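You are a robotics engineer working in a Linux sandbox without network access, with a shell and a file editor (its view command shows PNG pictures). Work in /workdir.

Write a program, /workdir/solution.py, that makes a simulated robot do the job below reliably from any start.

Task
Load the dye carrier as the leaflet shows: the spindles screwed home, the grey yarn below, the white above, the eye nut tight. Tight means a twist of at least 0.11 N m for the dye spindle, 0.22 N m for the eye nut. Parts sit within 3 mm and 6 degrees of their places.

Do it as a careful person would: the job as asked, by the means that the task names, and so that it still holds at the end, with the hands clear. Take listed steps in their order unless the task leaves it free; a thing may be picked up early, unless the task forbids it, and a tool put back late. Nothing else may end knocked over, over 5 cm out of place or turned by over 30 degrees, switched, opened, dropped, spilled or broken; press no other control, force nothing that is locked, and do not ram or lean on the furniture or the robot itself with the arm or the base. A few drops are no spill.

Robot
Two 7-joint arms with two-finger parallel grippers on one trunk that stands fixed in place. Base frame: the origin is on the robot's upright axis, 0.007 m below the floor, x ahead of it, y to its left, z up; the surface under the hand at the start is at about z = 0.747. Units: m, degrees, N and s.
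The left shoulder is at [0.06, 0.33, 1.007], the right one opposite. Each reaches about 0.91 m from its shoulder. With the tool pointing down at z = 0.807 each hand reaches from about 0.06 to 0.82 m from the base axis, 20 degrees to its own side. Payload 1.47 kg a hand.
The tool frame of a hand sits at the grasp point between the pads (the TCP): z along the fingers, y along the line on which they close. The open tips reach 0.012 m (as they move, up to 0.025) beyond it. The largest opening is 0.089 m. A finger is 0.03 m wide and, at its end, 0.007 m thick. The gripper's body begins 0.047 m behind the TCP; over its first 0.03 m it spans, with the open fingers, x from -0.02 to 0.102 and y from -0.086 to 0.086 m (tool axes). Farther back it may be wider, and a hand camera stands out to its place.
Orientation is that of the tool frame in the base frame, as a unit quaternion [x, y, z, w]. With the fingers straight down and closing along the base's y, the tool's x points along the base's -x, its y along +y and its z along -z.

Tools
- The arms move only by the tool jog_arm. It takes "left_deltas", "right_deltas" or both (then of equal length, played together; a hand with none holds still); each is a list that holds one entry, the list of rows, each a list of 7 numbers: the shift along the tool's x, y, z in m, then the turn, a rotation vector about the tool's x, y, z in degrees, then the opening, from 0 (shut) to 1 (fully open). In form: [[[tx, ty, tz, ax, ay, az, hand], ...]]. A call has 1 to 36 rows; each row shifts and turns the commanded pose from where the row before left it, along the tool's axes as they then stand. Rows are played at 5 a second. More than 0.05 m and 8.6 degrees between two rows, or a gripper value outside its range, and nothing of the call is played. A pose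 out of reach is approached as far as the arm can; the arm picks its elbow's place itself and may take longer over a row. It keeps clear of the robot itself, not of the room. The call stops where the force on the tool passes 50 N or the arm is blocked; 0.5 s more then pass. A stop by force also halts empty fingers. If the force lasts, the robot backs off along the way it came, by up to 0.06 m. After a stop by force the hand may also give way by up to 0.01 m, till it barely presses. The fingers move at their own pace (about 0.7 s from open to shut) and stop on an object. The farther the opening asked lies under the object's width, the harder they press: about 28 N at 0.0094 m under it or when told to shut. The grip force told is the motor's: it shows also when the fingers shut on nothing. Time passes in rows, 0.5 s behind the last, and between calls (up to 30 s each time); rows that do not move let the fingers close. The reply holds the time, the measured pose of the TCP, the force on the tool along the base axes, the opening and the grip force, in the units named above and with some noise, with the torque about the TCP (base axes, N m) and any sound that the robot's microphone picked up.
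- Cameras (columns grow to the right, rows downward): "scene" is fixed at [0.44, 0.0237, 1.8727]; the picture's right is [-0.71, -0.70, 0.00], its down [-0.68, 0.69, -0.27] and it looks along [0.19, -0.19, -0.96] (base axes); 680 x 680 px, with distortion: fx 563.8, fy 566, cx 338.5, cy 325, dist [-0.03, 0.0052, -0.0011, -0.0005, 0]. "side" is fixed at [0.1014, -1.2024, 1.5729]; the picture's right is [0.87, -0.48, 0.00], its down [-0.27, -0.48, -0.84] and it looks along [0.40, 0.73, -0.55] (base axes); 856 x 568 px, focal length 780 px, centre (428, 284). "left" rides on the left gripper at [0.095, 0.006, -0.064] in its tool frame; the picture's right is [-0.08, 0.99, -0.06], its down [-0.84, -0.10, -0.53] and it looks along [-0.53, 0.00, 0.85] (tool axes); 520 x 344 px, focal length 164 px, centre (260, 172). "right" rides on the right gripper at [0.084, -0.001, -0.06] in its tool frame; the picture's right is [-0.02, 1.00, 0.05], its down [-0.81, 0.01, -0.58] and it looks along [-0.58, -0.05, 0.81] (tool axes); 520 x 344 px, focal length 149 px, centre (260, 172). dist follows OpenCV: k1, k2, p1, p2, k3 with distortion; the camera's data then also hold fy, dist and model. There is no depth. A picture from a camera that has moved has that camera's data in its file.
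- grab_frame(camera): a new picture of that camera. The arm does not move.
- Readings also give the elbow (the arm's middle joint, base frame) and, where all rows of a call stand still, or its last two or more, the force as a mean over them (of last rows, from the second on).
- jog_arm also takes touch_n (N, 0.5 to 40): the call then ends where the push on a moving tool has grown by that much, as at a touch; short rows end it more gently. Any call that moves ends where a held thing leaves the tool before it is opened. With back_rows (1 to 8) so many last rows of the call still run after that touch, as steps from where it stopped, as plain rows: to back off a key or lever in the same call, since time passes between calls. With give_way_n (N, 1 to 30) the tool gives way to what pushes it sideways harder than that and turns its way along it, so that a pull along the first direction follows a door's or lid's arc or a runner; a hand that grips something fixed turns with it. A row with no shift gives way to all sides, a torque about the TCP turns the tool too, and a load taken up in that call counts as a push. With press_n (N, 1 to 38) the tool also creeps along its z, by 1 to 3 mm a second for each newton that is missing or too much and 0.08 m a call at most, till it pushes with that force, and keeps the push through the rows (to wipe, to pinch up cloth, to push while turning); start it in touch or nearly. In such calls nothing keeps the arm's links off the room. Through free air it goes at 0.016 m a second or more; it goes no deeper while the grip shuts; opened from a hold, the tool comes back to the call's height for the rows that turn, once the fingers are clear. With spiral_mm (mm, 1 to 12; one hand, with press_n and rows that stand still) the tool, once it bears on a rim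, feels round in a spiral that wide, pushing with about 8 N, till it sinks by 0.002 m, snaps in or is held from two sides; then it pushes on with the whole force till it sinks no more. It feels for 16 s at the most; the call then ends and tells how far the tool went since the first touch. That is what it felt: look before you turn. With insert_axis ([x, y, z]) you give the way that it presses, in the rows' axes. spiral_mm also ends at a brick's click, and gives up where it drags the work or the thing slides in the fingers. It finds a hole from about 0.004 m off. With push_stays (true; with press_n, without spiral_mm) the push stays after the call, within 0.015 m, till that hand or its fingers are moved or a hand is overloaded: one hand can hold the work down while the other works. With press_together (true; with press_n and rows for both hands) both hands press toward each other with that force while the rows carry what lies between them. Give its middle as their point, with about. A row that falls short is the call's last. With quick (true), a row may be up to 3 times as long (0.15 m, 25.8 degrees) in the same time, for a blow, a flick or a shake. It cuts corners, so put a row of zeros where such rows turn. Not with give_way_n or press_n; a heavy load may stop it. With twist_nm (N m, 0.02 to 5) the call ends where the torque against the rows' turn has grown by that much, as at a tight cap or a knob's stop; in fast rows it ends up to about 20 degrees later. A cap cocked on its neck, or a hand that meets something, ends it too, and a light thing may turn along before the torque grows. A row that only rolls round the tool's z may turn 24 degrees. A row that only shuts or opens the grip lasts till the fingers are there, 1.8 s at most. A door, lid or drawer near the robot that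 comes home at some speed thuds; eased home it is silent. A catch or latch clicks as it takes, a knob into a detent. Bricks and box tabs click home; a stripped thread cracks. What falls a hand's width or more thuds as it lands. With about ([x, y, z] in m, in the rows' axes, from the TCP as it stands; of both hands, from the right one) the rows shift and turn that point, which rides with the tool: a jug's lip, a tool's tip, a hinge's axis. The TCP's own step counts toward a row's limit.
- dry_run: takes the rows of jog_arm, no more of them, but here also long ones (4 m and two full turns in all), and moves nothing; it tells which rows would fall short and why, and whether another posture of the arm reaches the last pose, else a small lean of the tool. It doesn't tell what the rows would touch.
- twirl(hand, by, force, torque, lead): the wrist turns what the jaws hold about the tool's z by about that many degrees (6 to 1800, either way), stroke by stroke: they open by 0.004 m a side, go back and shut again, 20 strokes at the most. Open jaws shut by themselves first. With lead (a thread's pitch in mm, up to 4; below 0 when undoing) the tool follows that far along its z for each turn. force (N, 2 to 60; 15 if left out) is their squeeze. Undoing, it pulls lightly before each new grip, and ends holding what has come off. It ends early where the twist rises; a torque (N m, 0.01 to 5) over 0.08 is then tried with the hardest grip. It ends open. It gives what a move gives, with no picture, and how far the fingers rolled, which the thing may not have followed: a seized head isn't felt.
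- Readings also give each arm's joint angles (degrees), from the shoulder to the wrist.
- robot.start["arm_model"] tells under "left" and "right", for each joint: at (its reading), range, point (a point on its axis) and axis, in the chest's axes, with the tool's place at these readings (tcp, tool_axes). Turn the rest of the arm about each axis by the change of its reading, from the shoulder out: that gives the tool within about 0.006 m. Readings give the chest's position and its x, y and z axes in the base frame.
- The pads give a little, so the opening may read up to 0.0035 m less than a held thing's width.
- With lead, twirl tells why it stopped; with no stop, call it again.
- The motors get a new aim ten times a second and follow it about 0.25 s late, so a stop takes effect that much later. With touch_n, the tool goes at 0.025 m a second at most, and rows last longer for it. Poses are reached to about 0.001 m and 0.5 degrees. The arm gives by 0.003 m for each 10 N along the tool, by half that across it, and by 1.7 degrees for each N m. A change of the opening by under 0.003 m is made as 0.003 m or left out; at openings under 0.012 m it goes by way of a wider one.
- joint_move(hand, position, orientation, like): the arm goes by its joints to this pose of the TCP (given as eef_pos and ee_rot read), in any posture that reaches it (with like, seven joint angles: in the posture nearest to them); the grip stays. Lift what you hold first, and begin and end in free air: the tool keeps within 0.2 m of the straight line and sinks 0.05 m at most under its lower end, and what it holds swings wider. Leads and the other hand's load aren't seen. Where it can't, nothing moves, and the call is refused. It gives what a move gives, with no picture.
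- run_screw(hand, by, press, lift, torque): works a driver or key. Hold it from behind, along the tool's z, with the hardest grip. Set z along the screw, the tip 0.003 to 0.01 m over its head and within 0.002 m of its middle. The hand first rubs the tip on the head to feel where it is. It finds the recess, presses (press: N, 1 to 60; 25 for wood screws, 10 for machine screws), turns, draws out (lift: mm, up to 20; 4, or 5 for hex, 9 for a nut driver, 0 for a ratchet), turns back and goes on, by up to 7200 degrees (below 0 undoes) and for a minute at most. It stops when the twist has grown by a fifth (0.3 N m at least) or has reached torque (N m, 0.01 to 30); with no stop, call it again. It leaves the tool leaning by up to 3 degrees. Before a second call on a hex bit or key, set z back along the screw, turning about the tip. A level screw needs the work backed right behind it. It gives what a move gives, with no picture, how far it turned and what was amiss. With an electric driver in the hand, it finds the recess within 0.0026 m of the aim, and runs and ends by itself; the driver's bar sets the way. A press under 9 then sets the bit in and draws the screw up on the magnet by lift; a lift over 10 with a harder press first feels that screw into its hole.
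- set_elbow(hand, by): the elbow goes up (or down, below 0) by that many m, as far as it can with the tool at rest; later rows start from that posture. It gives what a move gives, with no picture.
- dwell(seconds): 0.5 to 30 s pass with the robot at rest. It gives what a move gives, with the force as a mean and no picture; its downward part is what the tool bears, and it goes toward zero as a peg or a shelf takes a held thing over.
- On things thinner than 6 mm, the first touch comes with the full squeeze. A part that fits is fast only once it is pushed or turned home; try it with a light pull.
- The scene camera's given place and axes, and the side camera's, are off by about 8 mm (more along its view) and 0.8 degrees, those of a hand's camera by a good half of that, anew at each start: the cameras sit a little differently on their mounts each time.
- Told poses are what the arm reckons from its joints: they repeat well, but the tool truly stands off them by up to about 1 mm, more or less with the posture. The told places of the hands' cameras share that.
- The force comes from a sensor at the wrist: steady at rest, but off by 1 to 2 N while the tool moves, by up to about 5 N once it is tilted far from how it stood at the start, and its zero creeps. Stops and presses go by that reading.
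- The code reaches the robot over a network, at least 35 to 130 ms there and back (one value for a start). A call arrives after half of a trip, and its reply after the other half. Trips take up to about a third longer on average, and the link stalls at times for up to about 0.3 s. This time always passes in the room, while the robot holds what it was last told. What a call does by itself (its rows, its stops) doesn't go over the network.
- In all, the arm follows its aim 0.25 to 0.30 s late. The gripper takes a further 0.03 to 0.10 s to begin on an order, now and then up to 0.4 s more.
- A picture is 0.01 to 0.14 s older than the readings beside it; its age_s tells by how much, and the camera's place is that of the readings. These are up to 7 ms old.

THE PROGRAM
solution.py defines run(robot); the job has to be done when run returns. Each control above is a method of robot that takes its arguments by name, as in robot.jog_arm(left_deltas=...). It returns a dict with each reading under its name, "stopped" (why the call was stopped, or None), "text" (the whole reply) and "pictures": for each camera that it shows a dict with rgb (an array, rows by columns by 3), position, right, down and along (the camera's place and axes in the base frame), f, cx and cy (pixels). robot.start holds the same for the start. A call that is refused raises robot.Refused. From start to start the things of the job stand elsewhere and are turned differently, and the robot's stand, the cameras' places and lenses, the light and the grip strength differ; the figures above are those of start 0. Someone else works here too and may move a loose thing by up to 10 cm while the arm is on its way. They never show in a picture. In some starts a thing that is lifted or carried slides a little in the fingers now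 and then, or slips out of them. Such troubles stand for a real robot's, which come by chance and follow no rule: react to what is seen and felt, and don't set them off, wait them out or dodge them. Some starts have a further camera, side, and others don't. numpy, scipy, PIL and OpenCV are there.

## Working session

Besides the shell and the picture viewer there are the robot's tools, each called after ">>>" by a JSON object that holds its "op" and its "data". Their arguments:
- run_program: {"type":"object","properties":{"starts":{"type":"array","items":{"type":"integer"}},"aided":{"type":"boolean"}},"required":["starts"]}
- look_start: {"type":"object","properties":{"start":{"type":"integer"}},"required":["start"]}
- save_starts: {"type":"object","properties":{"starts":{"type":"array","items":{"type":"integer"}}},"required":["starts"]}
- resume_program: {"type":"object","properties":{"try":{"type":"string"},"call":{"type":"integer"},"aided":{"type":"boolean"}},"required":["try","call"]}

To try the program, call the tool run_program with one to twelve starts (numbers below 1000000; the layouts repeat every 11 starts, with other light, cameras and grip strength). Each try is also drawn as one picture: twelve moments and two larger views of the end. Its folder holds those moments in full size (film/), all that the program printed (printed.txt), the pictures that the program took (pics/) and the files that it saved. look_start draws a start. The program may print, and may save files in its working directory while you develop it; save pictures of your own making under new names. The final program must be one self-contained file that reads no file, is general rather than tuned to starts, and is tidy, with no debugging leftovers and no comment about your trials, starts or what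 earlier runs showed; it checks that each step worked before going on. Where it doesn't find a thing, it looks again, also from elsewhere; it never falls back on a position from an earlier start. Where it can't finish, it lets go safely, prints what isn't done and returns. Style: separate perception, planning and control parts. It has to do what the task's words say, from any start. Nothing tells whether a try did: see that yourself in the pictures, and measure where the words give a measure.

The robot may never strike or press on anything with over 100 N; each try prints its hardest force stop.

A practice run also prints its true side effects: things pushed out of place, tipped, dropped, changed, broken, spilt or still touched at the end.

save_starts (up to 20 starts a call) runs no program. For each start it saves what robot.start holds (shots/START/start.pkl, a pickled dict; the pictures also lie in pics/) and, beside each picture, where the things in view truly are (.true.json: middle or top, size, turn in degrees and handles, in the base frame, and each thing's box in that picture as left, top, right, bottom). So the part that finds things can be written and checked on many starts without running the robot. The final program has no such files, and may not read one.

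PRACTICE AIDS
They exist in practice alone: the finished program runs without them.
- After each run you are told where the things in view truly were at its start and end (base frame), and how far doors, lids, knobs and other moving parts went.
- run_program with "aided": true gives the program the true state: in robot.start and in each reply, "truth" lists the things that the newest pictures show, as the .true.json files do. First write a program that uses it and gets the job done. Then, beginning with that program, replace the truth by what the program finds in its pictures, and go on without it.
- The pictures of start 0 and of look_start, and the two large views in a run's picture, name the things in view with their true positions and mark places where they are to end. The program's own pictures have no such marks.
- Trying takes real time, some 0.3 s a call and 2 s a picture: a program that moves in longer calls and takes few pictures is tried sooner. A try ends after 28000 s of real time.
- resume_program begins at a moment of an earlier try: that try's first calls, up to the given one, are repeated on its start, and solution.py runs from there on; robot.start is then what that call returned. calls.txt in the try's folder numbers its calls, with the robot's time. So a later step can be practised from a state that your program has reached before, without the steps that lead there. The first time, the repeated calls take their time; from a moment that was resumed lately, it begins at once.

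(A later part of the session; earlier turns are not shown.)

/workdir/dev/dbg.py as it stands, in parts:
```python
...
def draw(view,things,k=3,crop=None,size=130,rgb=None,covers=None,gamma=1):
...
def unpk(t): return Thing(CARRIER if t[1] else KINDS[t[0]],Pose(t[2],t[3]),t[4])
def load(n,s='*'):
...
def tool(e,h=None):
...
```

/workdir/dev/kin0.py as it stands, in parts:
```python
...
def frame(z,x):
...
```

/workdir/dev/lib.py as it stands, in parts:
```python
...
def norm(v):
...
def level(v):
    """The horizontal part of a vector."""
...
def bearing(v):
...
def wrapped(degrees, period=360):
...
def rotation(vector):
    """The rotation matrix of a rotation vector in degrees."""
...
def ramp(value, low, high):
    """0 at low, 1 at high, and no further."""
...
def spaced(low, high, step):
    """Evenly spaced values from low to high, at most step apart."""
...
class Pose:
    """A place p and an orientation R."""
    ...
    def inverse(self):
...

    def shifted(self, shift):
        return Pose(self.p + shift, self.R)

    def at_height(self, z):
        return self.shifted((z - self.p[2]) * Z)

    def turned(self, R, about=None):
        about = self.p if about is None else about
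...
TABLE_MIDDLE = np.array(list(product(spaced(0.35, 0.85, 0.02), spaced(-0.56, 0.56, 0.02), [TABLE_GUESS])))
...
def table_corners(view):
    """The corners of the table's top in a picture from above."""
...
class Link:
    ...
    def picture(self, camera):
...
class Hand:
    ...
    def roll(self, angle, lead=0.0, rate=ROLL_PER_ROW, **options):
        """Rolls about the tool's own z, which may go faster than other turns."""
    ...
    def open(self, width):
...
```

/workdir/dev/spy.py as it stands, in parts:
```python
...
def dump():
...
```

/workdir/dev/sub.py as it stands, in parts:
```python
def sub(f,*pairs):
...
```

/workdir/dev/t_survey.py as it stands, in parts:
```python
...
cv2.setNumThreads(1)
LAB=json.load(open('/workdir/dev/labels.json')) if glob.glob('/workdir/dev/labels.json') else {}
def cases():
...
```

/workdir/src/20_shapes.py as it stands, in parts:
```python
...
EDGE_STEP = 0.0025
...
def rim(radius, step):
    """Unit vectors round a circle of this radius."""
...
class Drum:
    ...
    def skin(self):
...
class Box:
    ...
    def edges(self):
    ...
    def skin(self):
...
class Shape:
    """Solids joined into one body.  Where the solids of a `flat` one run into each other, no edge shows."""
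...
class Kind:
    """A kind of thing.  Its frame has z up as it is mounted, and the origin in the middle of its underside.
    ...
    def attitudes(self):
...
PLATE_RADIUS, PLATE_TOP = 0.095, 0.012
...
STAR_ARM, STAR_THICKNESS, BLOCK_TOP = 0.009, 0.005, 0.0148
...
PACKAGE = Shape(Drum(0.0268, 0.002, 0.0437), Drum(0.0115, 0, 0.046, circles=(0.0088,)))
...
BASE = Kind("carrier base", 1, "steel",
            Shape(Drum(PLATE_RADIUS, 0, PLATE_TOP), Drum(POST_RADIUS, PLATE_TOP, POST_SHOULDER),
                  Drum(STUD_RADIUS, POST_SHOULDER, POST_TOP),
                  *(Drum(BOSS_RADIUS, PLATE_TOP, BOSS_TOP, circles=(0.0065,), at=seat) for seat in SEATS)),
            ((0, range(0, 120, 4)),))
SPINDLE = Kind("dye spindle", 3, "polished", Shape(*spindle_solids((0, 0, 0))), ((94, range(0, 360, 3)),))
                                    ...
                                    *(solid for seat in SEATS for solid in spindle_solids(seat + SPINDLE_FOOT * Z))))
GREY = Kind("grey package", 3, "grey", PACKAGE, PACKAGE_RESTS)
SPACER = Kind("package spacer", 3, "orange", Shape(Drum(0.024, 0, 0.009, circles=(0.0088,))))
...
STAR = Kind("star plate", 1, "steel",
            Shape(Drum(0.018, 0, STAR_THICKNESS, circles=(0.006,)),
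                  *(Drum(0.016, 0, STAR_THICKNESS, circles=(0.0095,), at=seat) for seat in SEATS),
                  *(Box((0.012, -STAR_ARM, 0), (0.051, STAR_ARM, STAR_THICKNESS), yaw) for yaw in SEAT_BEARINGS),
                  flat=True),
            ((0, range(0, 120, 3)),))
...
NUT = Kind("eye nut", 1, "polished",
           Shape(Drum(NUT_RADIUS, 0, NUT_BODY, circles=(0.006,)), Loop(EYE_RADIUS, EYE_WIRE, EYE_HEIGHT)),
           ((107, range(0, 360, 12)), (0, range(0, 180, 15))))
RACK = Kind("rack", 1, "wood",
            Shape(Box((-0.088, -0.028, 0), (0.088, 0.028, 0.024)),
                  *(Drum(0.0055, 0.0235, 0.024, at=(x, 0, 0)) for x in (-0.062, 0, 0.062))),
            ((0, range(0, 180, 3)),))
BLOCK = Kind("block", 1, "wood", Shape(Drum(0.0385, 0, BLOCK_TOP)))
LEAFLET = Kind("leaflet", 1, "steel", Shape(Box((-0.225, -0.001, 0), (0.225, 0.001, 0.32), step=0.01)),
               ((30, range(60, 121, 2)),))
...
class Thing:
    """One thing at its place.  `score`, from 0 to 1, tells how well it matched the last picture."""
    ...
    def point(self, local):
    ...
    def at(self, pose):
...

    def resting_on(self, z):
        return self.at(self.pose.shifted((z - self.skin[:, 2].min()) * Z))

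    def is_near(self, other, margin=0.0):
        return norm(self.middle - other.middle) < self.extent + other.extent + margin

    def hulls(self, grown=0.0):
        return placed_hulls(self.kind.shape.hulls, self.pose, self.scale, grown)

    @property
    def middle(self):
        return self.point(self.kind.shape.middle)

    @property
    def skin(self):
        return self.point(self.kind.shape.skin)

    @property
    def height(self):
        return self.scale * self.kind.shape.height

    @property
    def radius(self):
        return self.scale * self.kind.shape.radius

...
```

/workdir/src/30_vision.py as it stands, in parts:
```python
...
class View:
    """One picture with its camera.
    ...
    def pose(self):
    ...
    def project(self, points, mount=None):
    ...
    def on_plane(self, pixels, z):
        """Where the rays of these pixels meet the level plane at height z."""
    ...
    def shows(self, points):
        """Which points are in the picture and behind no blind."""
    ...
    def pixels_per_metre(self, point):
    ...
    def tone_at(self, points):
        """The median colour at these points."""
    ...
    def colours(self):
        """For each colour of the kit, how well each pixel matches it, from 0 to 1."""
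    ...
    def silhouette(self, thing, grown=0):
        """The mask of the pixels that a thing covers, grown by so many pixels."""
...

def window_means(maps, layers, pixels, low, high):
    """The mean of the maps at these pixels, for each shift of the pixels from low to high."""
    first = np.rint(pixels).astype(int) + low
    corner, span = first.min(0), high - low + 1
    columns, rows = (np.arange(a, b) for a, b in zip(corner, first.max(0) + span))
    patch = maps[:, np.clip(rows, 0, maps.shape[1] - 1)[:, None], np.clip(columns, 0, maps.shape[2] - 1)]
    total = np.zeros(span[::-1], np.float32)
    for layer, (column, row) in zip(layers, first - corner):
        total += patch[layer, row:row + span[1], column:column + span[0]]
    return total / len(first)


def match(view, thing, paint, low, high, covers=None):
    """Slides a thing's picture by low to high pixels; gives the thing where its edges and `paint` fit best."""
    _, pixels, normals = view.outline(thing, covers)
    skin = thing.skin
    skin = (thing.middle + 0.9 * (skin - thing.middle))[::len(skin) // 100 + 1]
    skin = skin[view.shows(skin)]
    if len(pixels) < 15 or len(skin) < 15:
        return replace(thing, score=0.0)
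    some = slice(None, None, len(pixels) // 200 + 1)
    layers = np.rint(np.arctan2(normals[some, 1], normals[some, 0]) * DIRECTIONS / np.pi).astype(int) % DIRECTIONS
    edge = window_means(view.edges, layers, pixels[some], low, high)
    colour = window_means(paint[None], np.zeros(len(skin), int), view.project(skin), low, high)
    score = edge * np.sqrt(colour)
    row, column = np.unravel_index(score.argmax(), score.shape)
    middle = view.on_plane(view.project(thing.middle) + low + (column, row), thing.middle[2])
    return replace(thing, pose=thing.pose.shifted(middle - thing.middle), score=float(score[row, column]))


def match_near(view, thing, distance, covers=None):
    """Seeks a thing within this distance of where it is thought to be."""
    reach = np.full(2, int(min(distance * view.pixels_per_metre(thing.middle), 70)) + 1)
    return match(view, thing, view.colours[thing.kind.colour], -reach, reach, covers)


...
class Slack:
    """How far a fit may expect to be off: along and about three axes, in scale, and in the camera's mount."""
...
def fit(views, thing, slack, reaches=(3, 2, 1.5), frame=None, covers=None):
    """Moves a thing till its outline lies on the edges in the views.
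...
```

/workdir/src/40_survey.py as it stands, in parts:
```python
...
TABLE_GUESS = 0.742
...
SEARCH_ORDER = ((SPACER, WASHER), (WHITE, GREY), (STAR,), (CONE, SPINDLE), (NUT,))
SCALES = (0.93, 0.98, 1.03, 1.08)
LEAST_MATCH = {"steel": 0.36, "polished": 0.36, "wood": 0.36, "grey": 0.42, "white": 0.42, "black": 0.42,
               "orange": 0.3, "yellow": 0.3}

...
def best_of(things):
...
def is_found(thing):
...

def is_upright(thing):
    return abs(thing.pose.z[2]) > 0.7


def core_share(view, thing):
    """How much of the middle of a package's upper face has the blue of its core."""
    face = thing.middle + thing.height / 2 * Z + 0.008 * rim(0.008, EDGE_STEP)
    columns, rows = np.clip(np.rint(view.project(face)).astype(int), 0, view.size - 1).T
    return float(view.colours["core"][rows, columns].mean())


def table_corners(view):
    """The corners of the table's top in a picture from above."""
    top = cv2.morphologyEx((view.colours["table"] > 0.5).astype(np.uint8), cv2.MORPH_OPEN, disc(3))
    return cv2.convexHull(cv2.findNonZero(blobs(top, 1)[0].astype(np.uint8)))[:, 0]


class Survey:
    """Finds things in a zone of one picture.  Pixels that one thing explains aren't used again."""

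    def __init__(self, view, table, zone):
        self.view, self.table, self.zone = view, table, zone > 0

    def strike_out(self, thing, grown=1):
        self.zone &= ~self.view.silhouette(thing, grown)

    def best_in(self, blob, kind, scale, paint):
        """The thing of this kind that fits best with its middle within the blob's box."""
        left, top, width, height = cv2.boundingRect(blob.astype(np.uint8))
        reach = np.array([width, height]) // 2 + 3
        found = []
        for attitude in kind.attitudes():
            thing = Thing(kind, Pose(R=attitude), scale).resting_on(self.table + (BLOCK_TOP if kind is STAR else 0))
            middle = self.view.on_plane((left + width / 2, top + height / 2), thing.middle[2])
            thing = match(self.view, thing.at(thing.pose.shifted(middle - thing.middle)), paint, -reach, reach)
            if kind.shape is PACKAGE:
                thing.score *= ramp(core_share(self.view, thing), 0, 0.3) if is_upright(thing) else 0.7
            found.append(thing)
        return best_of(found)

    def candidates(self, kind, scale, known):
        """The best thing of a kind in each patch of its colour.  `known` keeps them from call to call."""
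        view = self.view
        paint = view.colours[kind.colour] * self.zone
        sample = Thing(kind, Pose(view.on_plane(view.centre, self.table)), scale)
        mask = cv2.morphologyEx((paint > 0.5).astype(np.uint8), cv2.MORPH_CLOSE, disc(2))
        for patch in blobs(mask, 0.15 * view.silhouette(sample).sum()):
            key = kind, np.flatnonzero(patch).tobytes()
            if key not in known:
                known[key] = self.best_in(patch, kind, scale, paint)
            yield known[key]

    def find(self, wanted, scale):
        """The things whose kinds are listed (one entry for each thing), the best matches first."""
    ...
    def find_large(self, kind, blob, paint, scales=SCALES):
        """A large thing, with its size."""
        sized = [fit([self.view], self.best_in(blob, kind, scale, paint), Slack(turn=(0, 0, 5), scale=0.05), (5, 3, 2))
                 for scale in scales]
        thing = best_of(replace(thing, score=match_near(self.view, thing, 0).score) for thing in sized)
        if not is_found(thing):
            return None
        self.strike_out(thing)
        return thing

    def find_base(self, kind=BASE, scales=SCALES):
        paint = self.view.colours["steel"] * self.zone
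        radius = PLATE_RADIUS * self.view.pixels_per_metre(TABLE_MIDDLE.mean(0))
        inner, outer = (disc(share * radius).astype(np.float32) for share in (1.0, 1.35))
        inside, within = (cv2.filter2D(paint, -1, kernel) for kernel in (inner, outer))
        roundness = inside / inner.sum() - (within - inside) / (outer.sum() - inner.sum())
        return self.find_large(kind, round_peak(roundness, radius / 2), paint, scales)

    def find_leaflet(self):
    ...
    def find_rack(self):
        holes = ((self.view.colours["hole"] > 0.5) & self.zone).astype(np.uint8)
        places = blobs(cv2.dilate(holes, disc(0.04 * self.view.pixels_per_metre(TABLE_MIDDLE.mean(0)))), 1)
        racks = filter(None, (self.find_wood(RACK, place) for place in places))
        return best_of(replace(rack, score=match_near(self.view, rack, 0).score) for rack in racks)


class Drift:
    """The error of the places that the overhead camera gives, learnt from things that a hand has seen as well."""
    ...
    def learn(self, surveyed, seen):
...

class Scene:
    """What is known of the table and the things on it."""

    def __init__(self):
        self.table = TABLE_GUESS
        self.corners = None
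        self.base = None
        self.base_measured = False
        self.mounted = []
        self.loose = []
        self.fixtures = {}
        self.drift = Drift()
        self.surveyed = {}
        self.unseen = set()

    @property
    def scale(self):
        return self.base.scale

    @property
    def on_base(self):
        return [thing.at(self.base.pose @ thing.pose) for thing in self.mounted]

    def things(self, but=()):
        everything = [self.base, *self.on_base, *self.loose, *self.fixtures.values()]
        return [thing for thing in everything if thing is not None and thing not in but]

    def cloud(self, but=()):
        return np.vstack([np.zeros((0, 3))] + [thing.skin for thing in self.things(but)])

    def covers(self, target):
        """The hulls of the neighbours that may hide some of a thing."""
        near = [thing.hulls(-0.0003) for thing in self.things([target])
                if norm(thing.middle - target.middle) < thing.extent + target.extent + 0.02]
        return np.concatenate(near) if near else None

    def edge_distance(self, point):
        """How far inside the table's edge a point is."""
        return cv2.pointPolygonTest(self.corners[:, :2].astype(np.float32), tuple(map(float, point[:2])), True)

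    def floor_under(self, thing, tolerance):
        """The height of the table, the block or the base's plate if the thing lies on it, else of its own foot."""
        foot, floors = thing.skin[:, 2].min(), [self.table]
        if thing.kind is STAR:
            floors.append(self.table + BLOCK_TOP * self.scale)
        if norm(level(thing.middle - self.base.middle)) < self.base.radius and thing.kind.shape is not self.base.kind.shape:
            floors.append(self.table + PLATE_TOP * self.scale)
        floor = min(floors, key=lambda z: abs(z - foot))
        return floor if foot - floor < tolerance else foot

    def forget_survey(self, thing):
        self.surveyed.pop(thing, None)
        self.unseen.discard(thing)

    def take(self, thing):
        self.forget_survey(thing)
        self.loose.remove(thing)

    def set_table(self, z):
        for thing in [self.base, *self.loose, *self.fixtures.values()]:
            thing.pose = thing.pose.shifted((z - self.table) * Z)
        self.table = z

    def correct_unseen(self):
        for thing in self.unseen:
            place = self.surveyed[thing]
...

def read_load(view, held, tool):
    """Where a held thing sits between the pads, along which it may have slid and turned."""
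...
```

View /workdir/v/a.png

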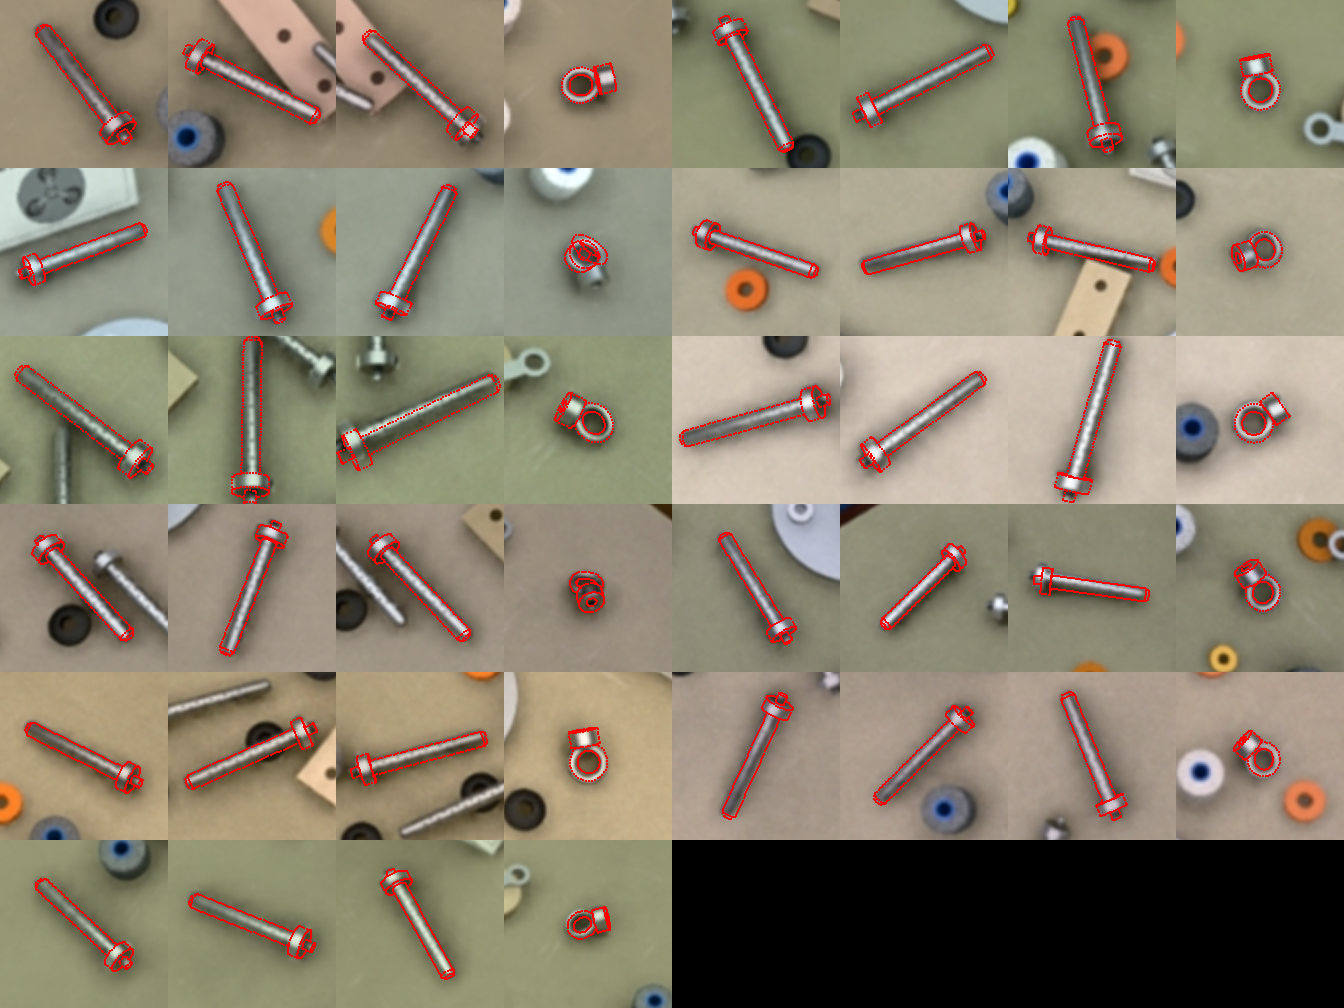

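```bash
cd /workdir && python3 - <<'P'
exec(open('dev/dbg.py').read())
ims=[]
for s in (5,4,10,0,7,9):
    pic,th,off=pickle.load(open(f'/tmp/sv_r{s}.pkl','rb')); th=[unpk(t) for t in th]; v=View(pic); v.table_tone=v.tone_at(TABLE_MIDDLE)
    th=[t for t in th if t.kind in(BASE,LEAFLET,RACK,BLOCK)]
    print(s,[(t.kind.name[:5],round(t.scale,3),round(match_near(v,t,0).score,2)) for t in th])
    im=draw(v,th,k=1); cv2.polylines(im,[table_corners(v)],True,(255,255,0),1)
    ims.append(cv2.resize(im,(520,int(520*im.shape[0]/im.shape[1]))))
    if s==5: ims.append(cv2.resize(np.dstack([v.colours['steel'],v.colours['polished'],v.colours['table']])*255,ims[-1].shape[1::-1]).astype(np.uint8))
ims=[np.pad(i,((0,520-i.shape[0]),(0,0),(0,0))) for i in ims[:6]]
cv2.imwrite('v/a.png',np.vstack([np.hstack(ims[:3]),np.hstack(ims[3:])])[...,::-1])
P
```

```text
5 [('carri', np.float64(1.001), 0.92), ('rack', np.float64(1.004), 0.89), ('block', np.float64(1.001), 0.46)]
4 [('carri', np.float64(0.948), 0.94), ('leafl', np.float64(1.013), 0.95), ('rack', np.float64(0.965), 0.86), ('block', np.float64(0.948), 0.44)]
10 [('carri', np.float64(0.939), 0.91), ('leafl', np.float64(0.909), 0.94), ('rack', np.float64(0.965), 0.87), ('block', np.float64(0.939), 0.57)]
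0 [('carri', np.float64(0.988), 0.92), ('leafl', np.float64(0.99), 0.95), ('rack', np.float64(0.995), 0.81), ('block', np.float64(0.988), 0.45)]
7 [('carri', np.float64(0.96), 0.9), ('leafl', np.float64(0.96), 0.96), ('rack', np.float64(0.978), 0.84), ('block', np.float64(0.96), 0.51)]
9 [('carri', np.float64(0.931), 0.87), ('leafl', np.float64(1.004), 0.96), ('rack', np.float64(0.95), 0.89), ('block', np.float64(0.931), 0.56)]
```

View /workdir/v/a.png

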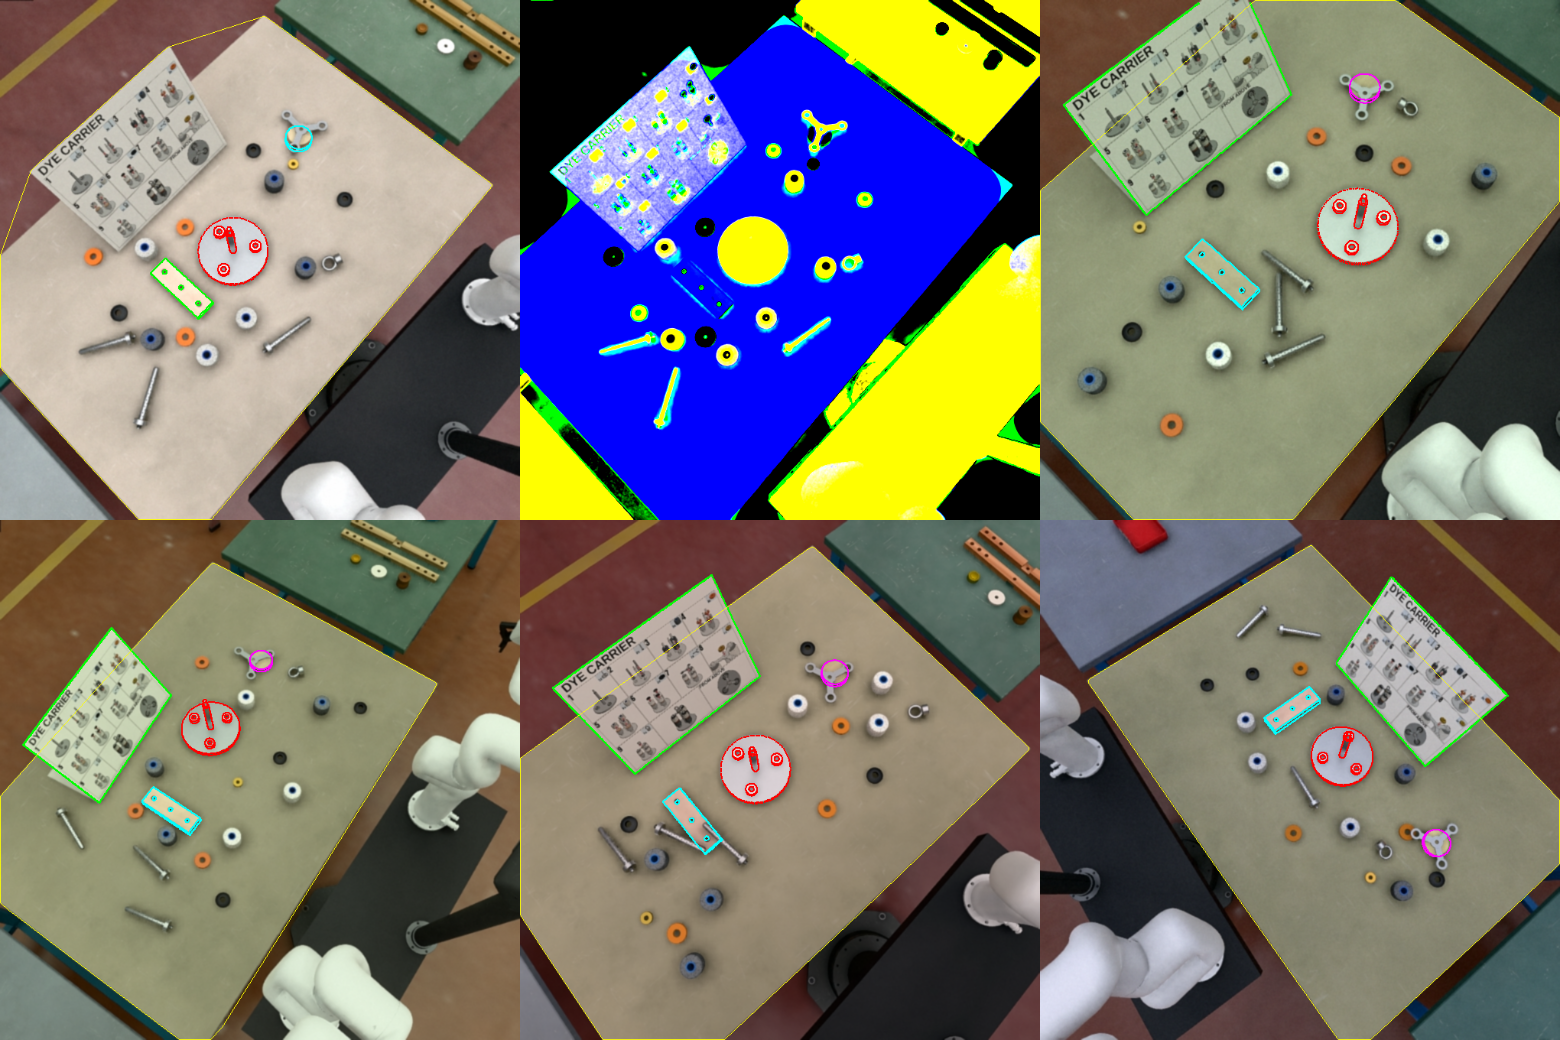

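```bash
cd /workdir && python3 - <<'P'
import sys; sys.path.insert(0,'dev')
from sub import sub
sub('src/20_shapes.py',('Kind("leaflet", 1, "steel"','Kind("leaflet", 1, "print"'),
('''    @property
    def middle(self):
        return self.point(''','''    @property
    def stands(self):
        """Whether it is the way up in which it is mounted."""
        return self.pose.z[2] > 0.7

    @property
    def middle(self):
        return self.point('''),
('''    def resting_on(self, z):''','''    def shifted(self, shift):
        return self.at(self.pose.shifted(shift))

    def turned(self, R):
        return self.at(self.pose.turned(R, self.middle))

    def resting_on(self, z):'''),
('return self.at(self.pose.shifted((z - self.skin[:, 2].min()) * Z))','return self.shifted((z - self.foot) * Z)'),
('''    @property
    def height(self):
        return self.scale''','''    @property
    def foot(self):
        return self.skin[:, 2].min()

    @property
    def height(self):
        return self.scale'''),
('''GREY = Kind(''','''POST_AND_BOSSES = replace(BASE, shape=Shape(*BASE.shape.solids[1:]))
GREY = Kind('''))
sub('src/30_vision.py',
('''            "hole":''','''            "print": ramp(cv2.blur(self.edges.max(0), (31, 31)), 0.1, 0.4),
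            "hole":'''),
('''def match(view, thing, paint, low, high, covers=None):
    """Slides a thing's picture by low to high pixels; gives the thing where its edges and `paint` fit best."""
''','''def match(view, thing, paint, reach, covers=None):
    """Slides a thing's picture by up to `reach` pixels each way; gives it where its edges and `paint` fit best."""
    reach = np.broadcast_to(reach, 2)
'''),
('''def window_means(maps, layers, pixels, low, high):
    """The mean of the maps at these pixels, for each shift of the pixels from low to high."""
    first = np.rint(pixels).astype(int) + low
    corner, span = first.min(0), high - low + 1''','''def window_means(maps, layers, pixels, reach):
    """The mean of the maps at these pixels, for each shift of the pixels within `reach`."""
    first = np.rint(pixels).astype(int) - reach
    corner, span = first.min(0), 2 * reach + 1'''),
('pixels[some], low, high)','pixels[some], reach)'),('view.project(skin), low, high)','view.project(skin), reach)'),
('view.project(thing.middle) + low + (column','view.project(thing.middle) - reach + (column'),
('''def match_near(view, thing, distance, covers=None):
    """Seeks a thing within this distance of where it is thought to be."""
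    reach = np.full(2, int(min(distance * view.pixels_per_metre(thing.middle), 70)) + 1)
    return match(view, thing, view.colours[thing.kind.colour], -reach, reach, covers)
''','''def core_share(view, thing):
    """How much of the middle of a standing package's upper face has the blue of its core."""
    face = thing.middle + thing.height / 2 * Z + 0.008 * rim(0.008, EDGE_STEP)
    columns, rows = np.clip(np.rint(view.project(face)).astype(int), 0, view.size - 1).T
    return float(view.colours["core"][rows, columns].mean())


def match_any(view, guesses, paint, reach, covers=None):
    """Of several guesses at how one thing lies, the one that matches well and leaves little paint around it."""
    def merit(thing):
        around = view.silhouette(thing, 6) & ~view.silhouette(thing, 2)
        return thing.score * (1.2 - paint[around].sum() / max(around.sum(), 1))

    found = [match(view, thing, paint, reach, covers) for thing in guesses]
    for thing in found:
        if thing.kind.shape is PACKAGE:
            thing.score *= ramp(core_share(view, thing), 0, 0.3) if thing.stands else 0.7
    return max(sorted(found, key=lambda thing: thing.score)[-12:], key=merit)


def match_near(view, guesses, distance, covers=None):
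    """Seeks a thing within this distance of where it is guessed to be."""
    reach = int(min(distance * view.pixels_per_metre(guesses[0].middle), 70)) + 1
    return match_any(view, guesses, view.colours[guesses[0].kind.colour], reach, covers)
'''))
s=open('src/40_survey.py').read()
a=s.index('def is_upright'); b=s.index('def table_corners')
s=s[:a]+'''def ways_to_lie(thing, in_doubt):
    """Guesses at how a thing lies: about as thought or, if that is in doubt, in any way that looks alike from afar."""
    if in_doubt and (thing.kind is NUT or thing.kind.shape is PACKAGE):
        return [thing.turned(R @ thing.pose.R.T).resting_on(thing.foot) for R in thing.kind.attitudes()]
    turns = (0,) if thing.stands and len(thing.kind.rests[0][1]) == 1 else (-3, 0, 3)
    flips = (0, 180) if in_doubt and thing.kind is SPINDLE else (0,)
    return [thing.turned(rotation((turn + flip) * Z)) for turn, flip in product(turns, flips)]


'''+s[b:]
a=s.index('class Scene:'); b=s.index('def read_load')
s=s[:a]+'''class Scene:
    """What is known of the table and the things on it.

    `mounted` parts are in the base's frame.  `surveyed` holds the places that the overhead camera gave, and `unseen`
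    the things that no hand has looked at since.  `missed` are things that weren't there when a hand looked.
    """

    def __init__(self):
        self.table, self.corners = TABLE_GUESS, None
        self.base, self.base_measured = None, False
        self.mounted, self.loose, self.fixtures = [], [], {}
        self.drift, self.surveyed, self.unseen, self.missed = Drift(), {}, set(), []

    @property
    def scale(self):
        return self.base.scale

    @property
    def on_base(self):
        return [thing.at(self.base.pose @ thing.pose) for thing in self.mounted]

    def parts(self, kind):
        return [thing for thing in self.loose if thing.kind is kind]

    def wanted(self, kinds):
        """One entry for each part of these kinds that isn't mounted yet."""
        return [kind for kind in kinds for _ in range(kind.count - sum(thing.kind is kind for thing in self.mounted))]

    def things(self, but=()):
        everything = [self.base, *self.on_base, *self.loose, *self.fixtures.values()]
        return [thing for thing in everything if thing is not None and thing not in but]

    def covers(self, target):
        """The hulls of the neighbours that may hide some of a thing."""
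        near = [thing.hulls(-0.0003) for thing in self.things([target]) if thing.is_near(target, 0.02)]
        return np.concatenate(near) if near else None

    def edge_distance(self, point):
        """How far inside the table's edge a point is."""
        return cv2.pointPolygonTest(self.corners[:, :2].astype(np.float32), tuple(map(float, point[:2])), True)

    def floor_under(self, thing, tolerance):
        """The height of the table, the block or the base's plate if the thing lies on it, else of its own foot."""
        on_plate = thing.kind is not self.base.kind and norm(level(thing.middle - self.base.middle)) < self.base.radius
        steps = [PLATE_TOP] if on_plate else [0, BLOCK_TOP] if thing.kind is STAR else [0]
        floor = min((self.table + step * self.scale for step in steps), key=lambda z: abs(z - thing.foot))
        return floor if thing.foot - floor < tolerance else thing.foot

    def forget_survey(self, thing):
        self.surveyed.pop(thing, None)
        self.unseen.discard(thing)

    def take(self, thing):
        self.forget_survey(thing)
        self.loose.remove(thing)

    def set_table(self, z):
        for thing in self.things():
            thing.pose = thing.pose.shifted((z - self.table) * Z)
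        self.table = z

    def set_scale(self, scale):
        for thing in [self.base, *self.loose]:
            thing.scale = scale

    def survey_error(self, place):
        """What has to be added to a place that the overhead camera gives."""
        return self.drift.at(place) + (self.table - TABLE_GUESS) * Z

    def as_surveyed(self, thing):
        return thing.shifted(-self.survey_error(thing.middle))

    def correct_unseen(self):
        for thing in self.unseen:
            place = self.surveyed[thing]
            thing.pose = thing.pose.shifted(place + self.survey_error(place) - thing.middle)

    def read_overhead(self, view):
        """Finds everything anew in a picture from above that no arm is in."""
        corners = table_corners(view)
        zone = cv2.fillConvexPoly(np.zeros(view.size[::-1], np.uint8), corners, 1)
        survey = Survey(view, TABLE_GUESS, zone, list(map(self.as_surveyed, self.missed)))
        leaflet = survey.find_leaflet()
        if self.base_measured:
            self.follow_base(survey)
        else:
            self.base = survey.find_base()
        if self.base is None:
            return
        self.corners = view.on_plane(corners, TABLE_GUESS)
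        self.loose = [thing for kinds in SEARCH_ORDER for thing in survey.find(self.wanted(kinds), self.scale)]
        fixtures = list(filter(None, [leaflet, survey.find_rack()]))
        if BLOCK not in self.fixtures:
            fixtures += map(survey.find_block, self.parts(STAR))
        self.fixtures.update({thing.kind: thing for thing in fixtures})
        fresh = self.loose + fixtures + ([] if self.base_measured else [self.base])
        self.surveyed = {thing: thing.middle for thing in fresh}
        self.unseen = set(fresh)
        self.correct_unseen()

    def follow_base(self, survey):
        """Strikes the base and its parts out of a survey, and notices if it has been moved."""
        view, base = survey.view, self.base
        seen = match_near(view, [self.as_surveyed(base)], 0.012)
        found = Survey(view, TABLE_GUESS, survey.zone).find_base(base.kind, (self.scale,))
        if found is not None and norm(level(found.middle - seen.middle)) > 0.012 and found.score > seen.score:
            yaw = bearing(base.pose.x) + wrapped(bearing(found.pose.x) - bearing(base.pose.x), 120)
            seen = found.at(Pose(found.pose.p, rotation(yaw * Z)))
            base.pose = seen.pose.shifted(self.survey_error(seen.middle))
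        for thing in [seen] + [thing.at(seen.pose @ thing.pose) for thing in self.mounted]:
            survey.strike_out(thing, 4)

    def seek(self, view, kind):
        """Looks for a part of this kind in all of a hand's picture, also on the base's plate."""
        pixels = np.dstack(np.meshgrid(*map(np.arange, view.size)))
        places = view.on_plane(pixels, self.table)
        zone = norm(level(places - view.pose.p)) < 0.35
        for a, b in zip(self.corners, np.roll(self.corners, 1, 0)):
            inward = np.cross(Z, b - a)
            zone &= ((places - a) @ inward) * ((self.corners.mean(0) - a) @ inward) > 0
        known = [replace(self.base, kind=POST_AND_BOSSES), *self.things([self.base])]
        view.blinds = np.concatenate([view.blinds] + [thing.hulls() for thing in known])
        survey = Survey(view, self.table, zone)
        for thing in known:
            survey.strike_out(thing, 2)
        for thing in survey.find([kind] * 3, self.scale):
            found = self.locate(view, thing, 0.005, 0.015)
            if found is not None and found.score > 0.6 and view.shows(found.skin).mean() > 0.4:
                self.loose.append(found)
                return

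    def locate(self, view, thing, distance, tolerance, in_doubt=False):
        """Seeks a thing near its place in a hand's picture.  `tolerance` is how far off heights may seem in it."""
        covers = self.covers(thing)
        found = match_near(view, ways_to_lie(thing, in_doubt), distance, covers)
        if not is_found(found):
            return None
        lean = 0 if found.stands else 15 if thing.kind is NUT else 4
        found = fit([view], found, Slack((0.004, 0.004, 0.008), (lean, lean, 5)), (4, 3, 2, 1.5), covers=covers)
        sight = found.middle - view.pose.p
        return found.shifted(sight * (self.floor_under(found, tolerance) - found.foot) / sight[2])

    def read_close(self, view, target, tolerance):
        """Brings a thing and its neighbours up to date from a hand's picture.  Tells whether it is there."""
        near = [thing for thing in [*self.loose, *self.fixtures.values()]
                if thing is not target and thing.kind is not LEAFLET and thing.is_near(target, 0.08)
                and view.shows(thing.skin[::10]).mean() > 0.7]
        for thing in [target, *near]:
            distance = 0.05 if not self.drift.pairs else 0.02 if thing in self.unseen or thing is target else 0.01
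            found = self.locate(view, thing, distance, tolerance, in_doubt=thing is target)
            if found is None and thing is target:
                self.missed.append(replace(target))
                return False
            if found is not None:
                thing.pose, thing.score = found.pose, found.score
                self.unseen.discard(thing)
                if thing in self.surveyed:
                    self.drift.learn(self.surveyed[thing], thing.middle)
                    self.correct_unseen()
        return True

    def read_base(self, view, held=None):
        """Brings the base's place up to date from a calibrated hand's picture.  Tells whether it is there."""
        base, best = self.base, None
        for start in (base, match_near(view, [base], 0.03)):
            covers = [part.at(start.pose @ part.pose).hulls(0.001) for part in self.mounted if part.kind is not SPINDLE]
            covers += [] if held is None else [held.hulls(0.002)]
            found = fit([view], start, Slack((0.003, 0.003, 0), (0, 0, 2)), (5, 3, 2, 1.5, 1.5),
                        covers=np.concatenate(covers) if covers else None)
            best = found if best is None or found.score > best.score + 0.1 else best
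        if best.score > 0.55:
            base.pose, base.score = best.pose, best.score
        return best.score > 0.55


def read_load(view, load, tool):
    """How a held thing seems to sit between the pads, along which it may have slid and turned; in the tool's frame."""
    held, best = load.at(tool @ load.pose), None
    slides = [held.shifted(tool.R @ (x, 0, z)) for x, z in product(spaced(-0.012, 0.012, 0.003), (0, 0.005, 0.01))]
    for start in (held, match_near(view, slides, 0)):
        start = start.shifted(-((start.middle - held.middle) @ tool.y) * tool.y)
        found = fit([view], start, Slack((0.004, 0, 0.004), (0, 4, 0)), (5, 3, 2, 1.5, 1.5), tool.R)
        best = found if best is None or found.score > best.score + 0.1 else best
    return best.at(tool.inverse() @ best.pose)


def height_on_peg(view, thing, covers):
    """How far above its place a part sits on its peg, or None if it isn't there."""
    paint, rises = view.colours[thing.kind.colour], spaced(-0.006, 0.05, 0.002)
    scores = [match(view, thing.shifted(rise * Z), paint, 1, covers).score for rise in rises]
    return rises[np.argmax(scores)] if max(scores) >= LEAST_MATCH[thing.kind.colour] else None
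'''
open('src/40_survey.py','w').write(s)
sub('src/40_survey.py',
('''{"steel": 0.36, "polished": 0.36, "wood": 0.36, "grey": 0.42, "white": 0.42, "black": 0.42,
               "orange": 0.3, "yellow": 0.3}''','''{"steel": 0.36, "polished": 0.45, "wood": 0.36, "print": 0.36, "grey": 0.42, "white": 0.42,
               "black": 0.42, "orange": 0.3, "yellow": 0.3}'''),
('''aren't used again."""

    def __init__(self, view, table, zone):
        self.view, self.table, self.zone = view, table, zone > 0
''','''aren't used again."""

    def __init__(self, view, table, zone, disproved=()):
        self.view, self.table, self.zone, self.disproved = view, table, zone > 0, disproved
'''),
('''        reach = np.array([width, height]) // 2 + 3
        found = []
''','''        guesses = []
'''),
('''            thing = match(self.view, thing.at(thing.pose.shifted(middle - thing.middle)), paint, -reach, reach)
            if kind.shape is PACKAGE:
                thing.score *= ramp(core_share(self.view, thing), 0, 0.3) if is_upright(thing) else 0.7
            found.append(thing)
        return best_of(found)
''','''            guesses.append(thing.shifted(middle - thing.middle))
        return match_any(self.view, guesses, paint, np.array([width, height]) // 2 + 3)
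'''),
('''        sample = Thing(kind''','''        for thing in self.disproved:
            if thing.kind is kind:
                paint *= ~view.silhouette(thing)
        sample = Thing(kind'''),
('match_near(self.view, thing, 0)','match_near(self.view, [thing], 0)'),('match_near(self.view, rack, 0)','match_near(self.view, [rack], 0)'),
('''        paint = self.view.colours["steel"]
        side''','''        paint = self.view.colours["print"]
        side'''),
('''        self.strike_out(thing)
        return thing''','''        self.strike_out(thing, 3 if kind is LEAFLET else 1)
        return thing'''))
import json,numpy as np
L=json.load(open('dev/labels.json'))
for k,yaw in(('2',0),('6',-30)):
    for e in L[k]:
        if 'nut' in e[0]: e[2]=[.956*np.cos(np.radians(yaw)),.956*np.sin(np.radians(yaw)),-.29]
json.dump(L,open('dev/labels.json','w'))
P
./build.sh; export OMP_NUM_THREADS=1 OPENBLAS_NUM_THREADS=1; (python3 dev/t_survey.py 0 2 80 > /tmp/a0 2>&1 & python3 dev/t_survey.py 1 2 80 > /tmp/a1 2>&1 &) ; sleep 45; cat /tmp/a0 /tmp/a1
```

```text
r0 11s sp 0.63/0.32 nut 0.79/0.47  
r2 11s sp 0.68/0.38 nut 0.67/0.49  
r1 12s sp 0.66/0.36 nut 0.75/0.40  
r3 12s sp 0.70/0.37 nut 0.74/0.43  
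```

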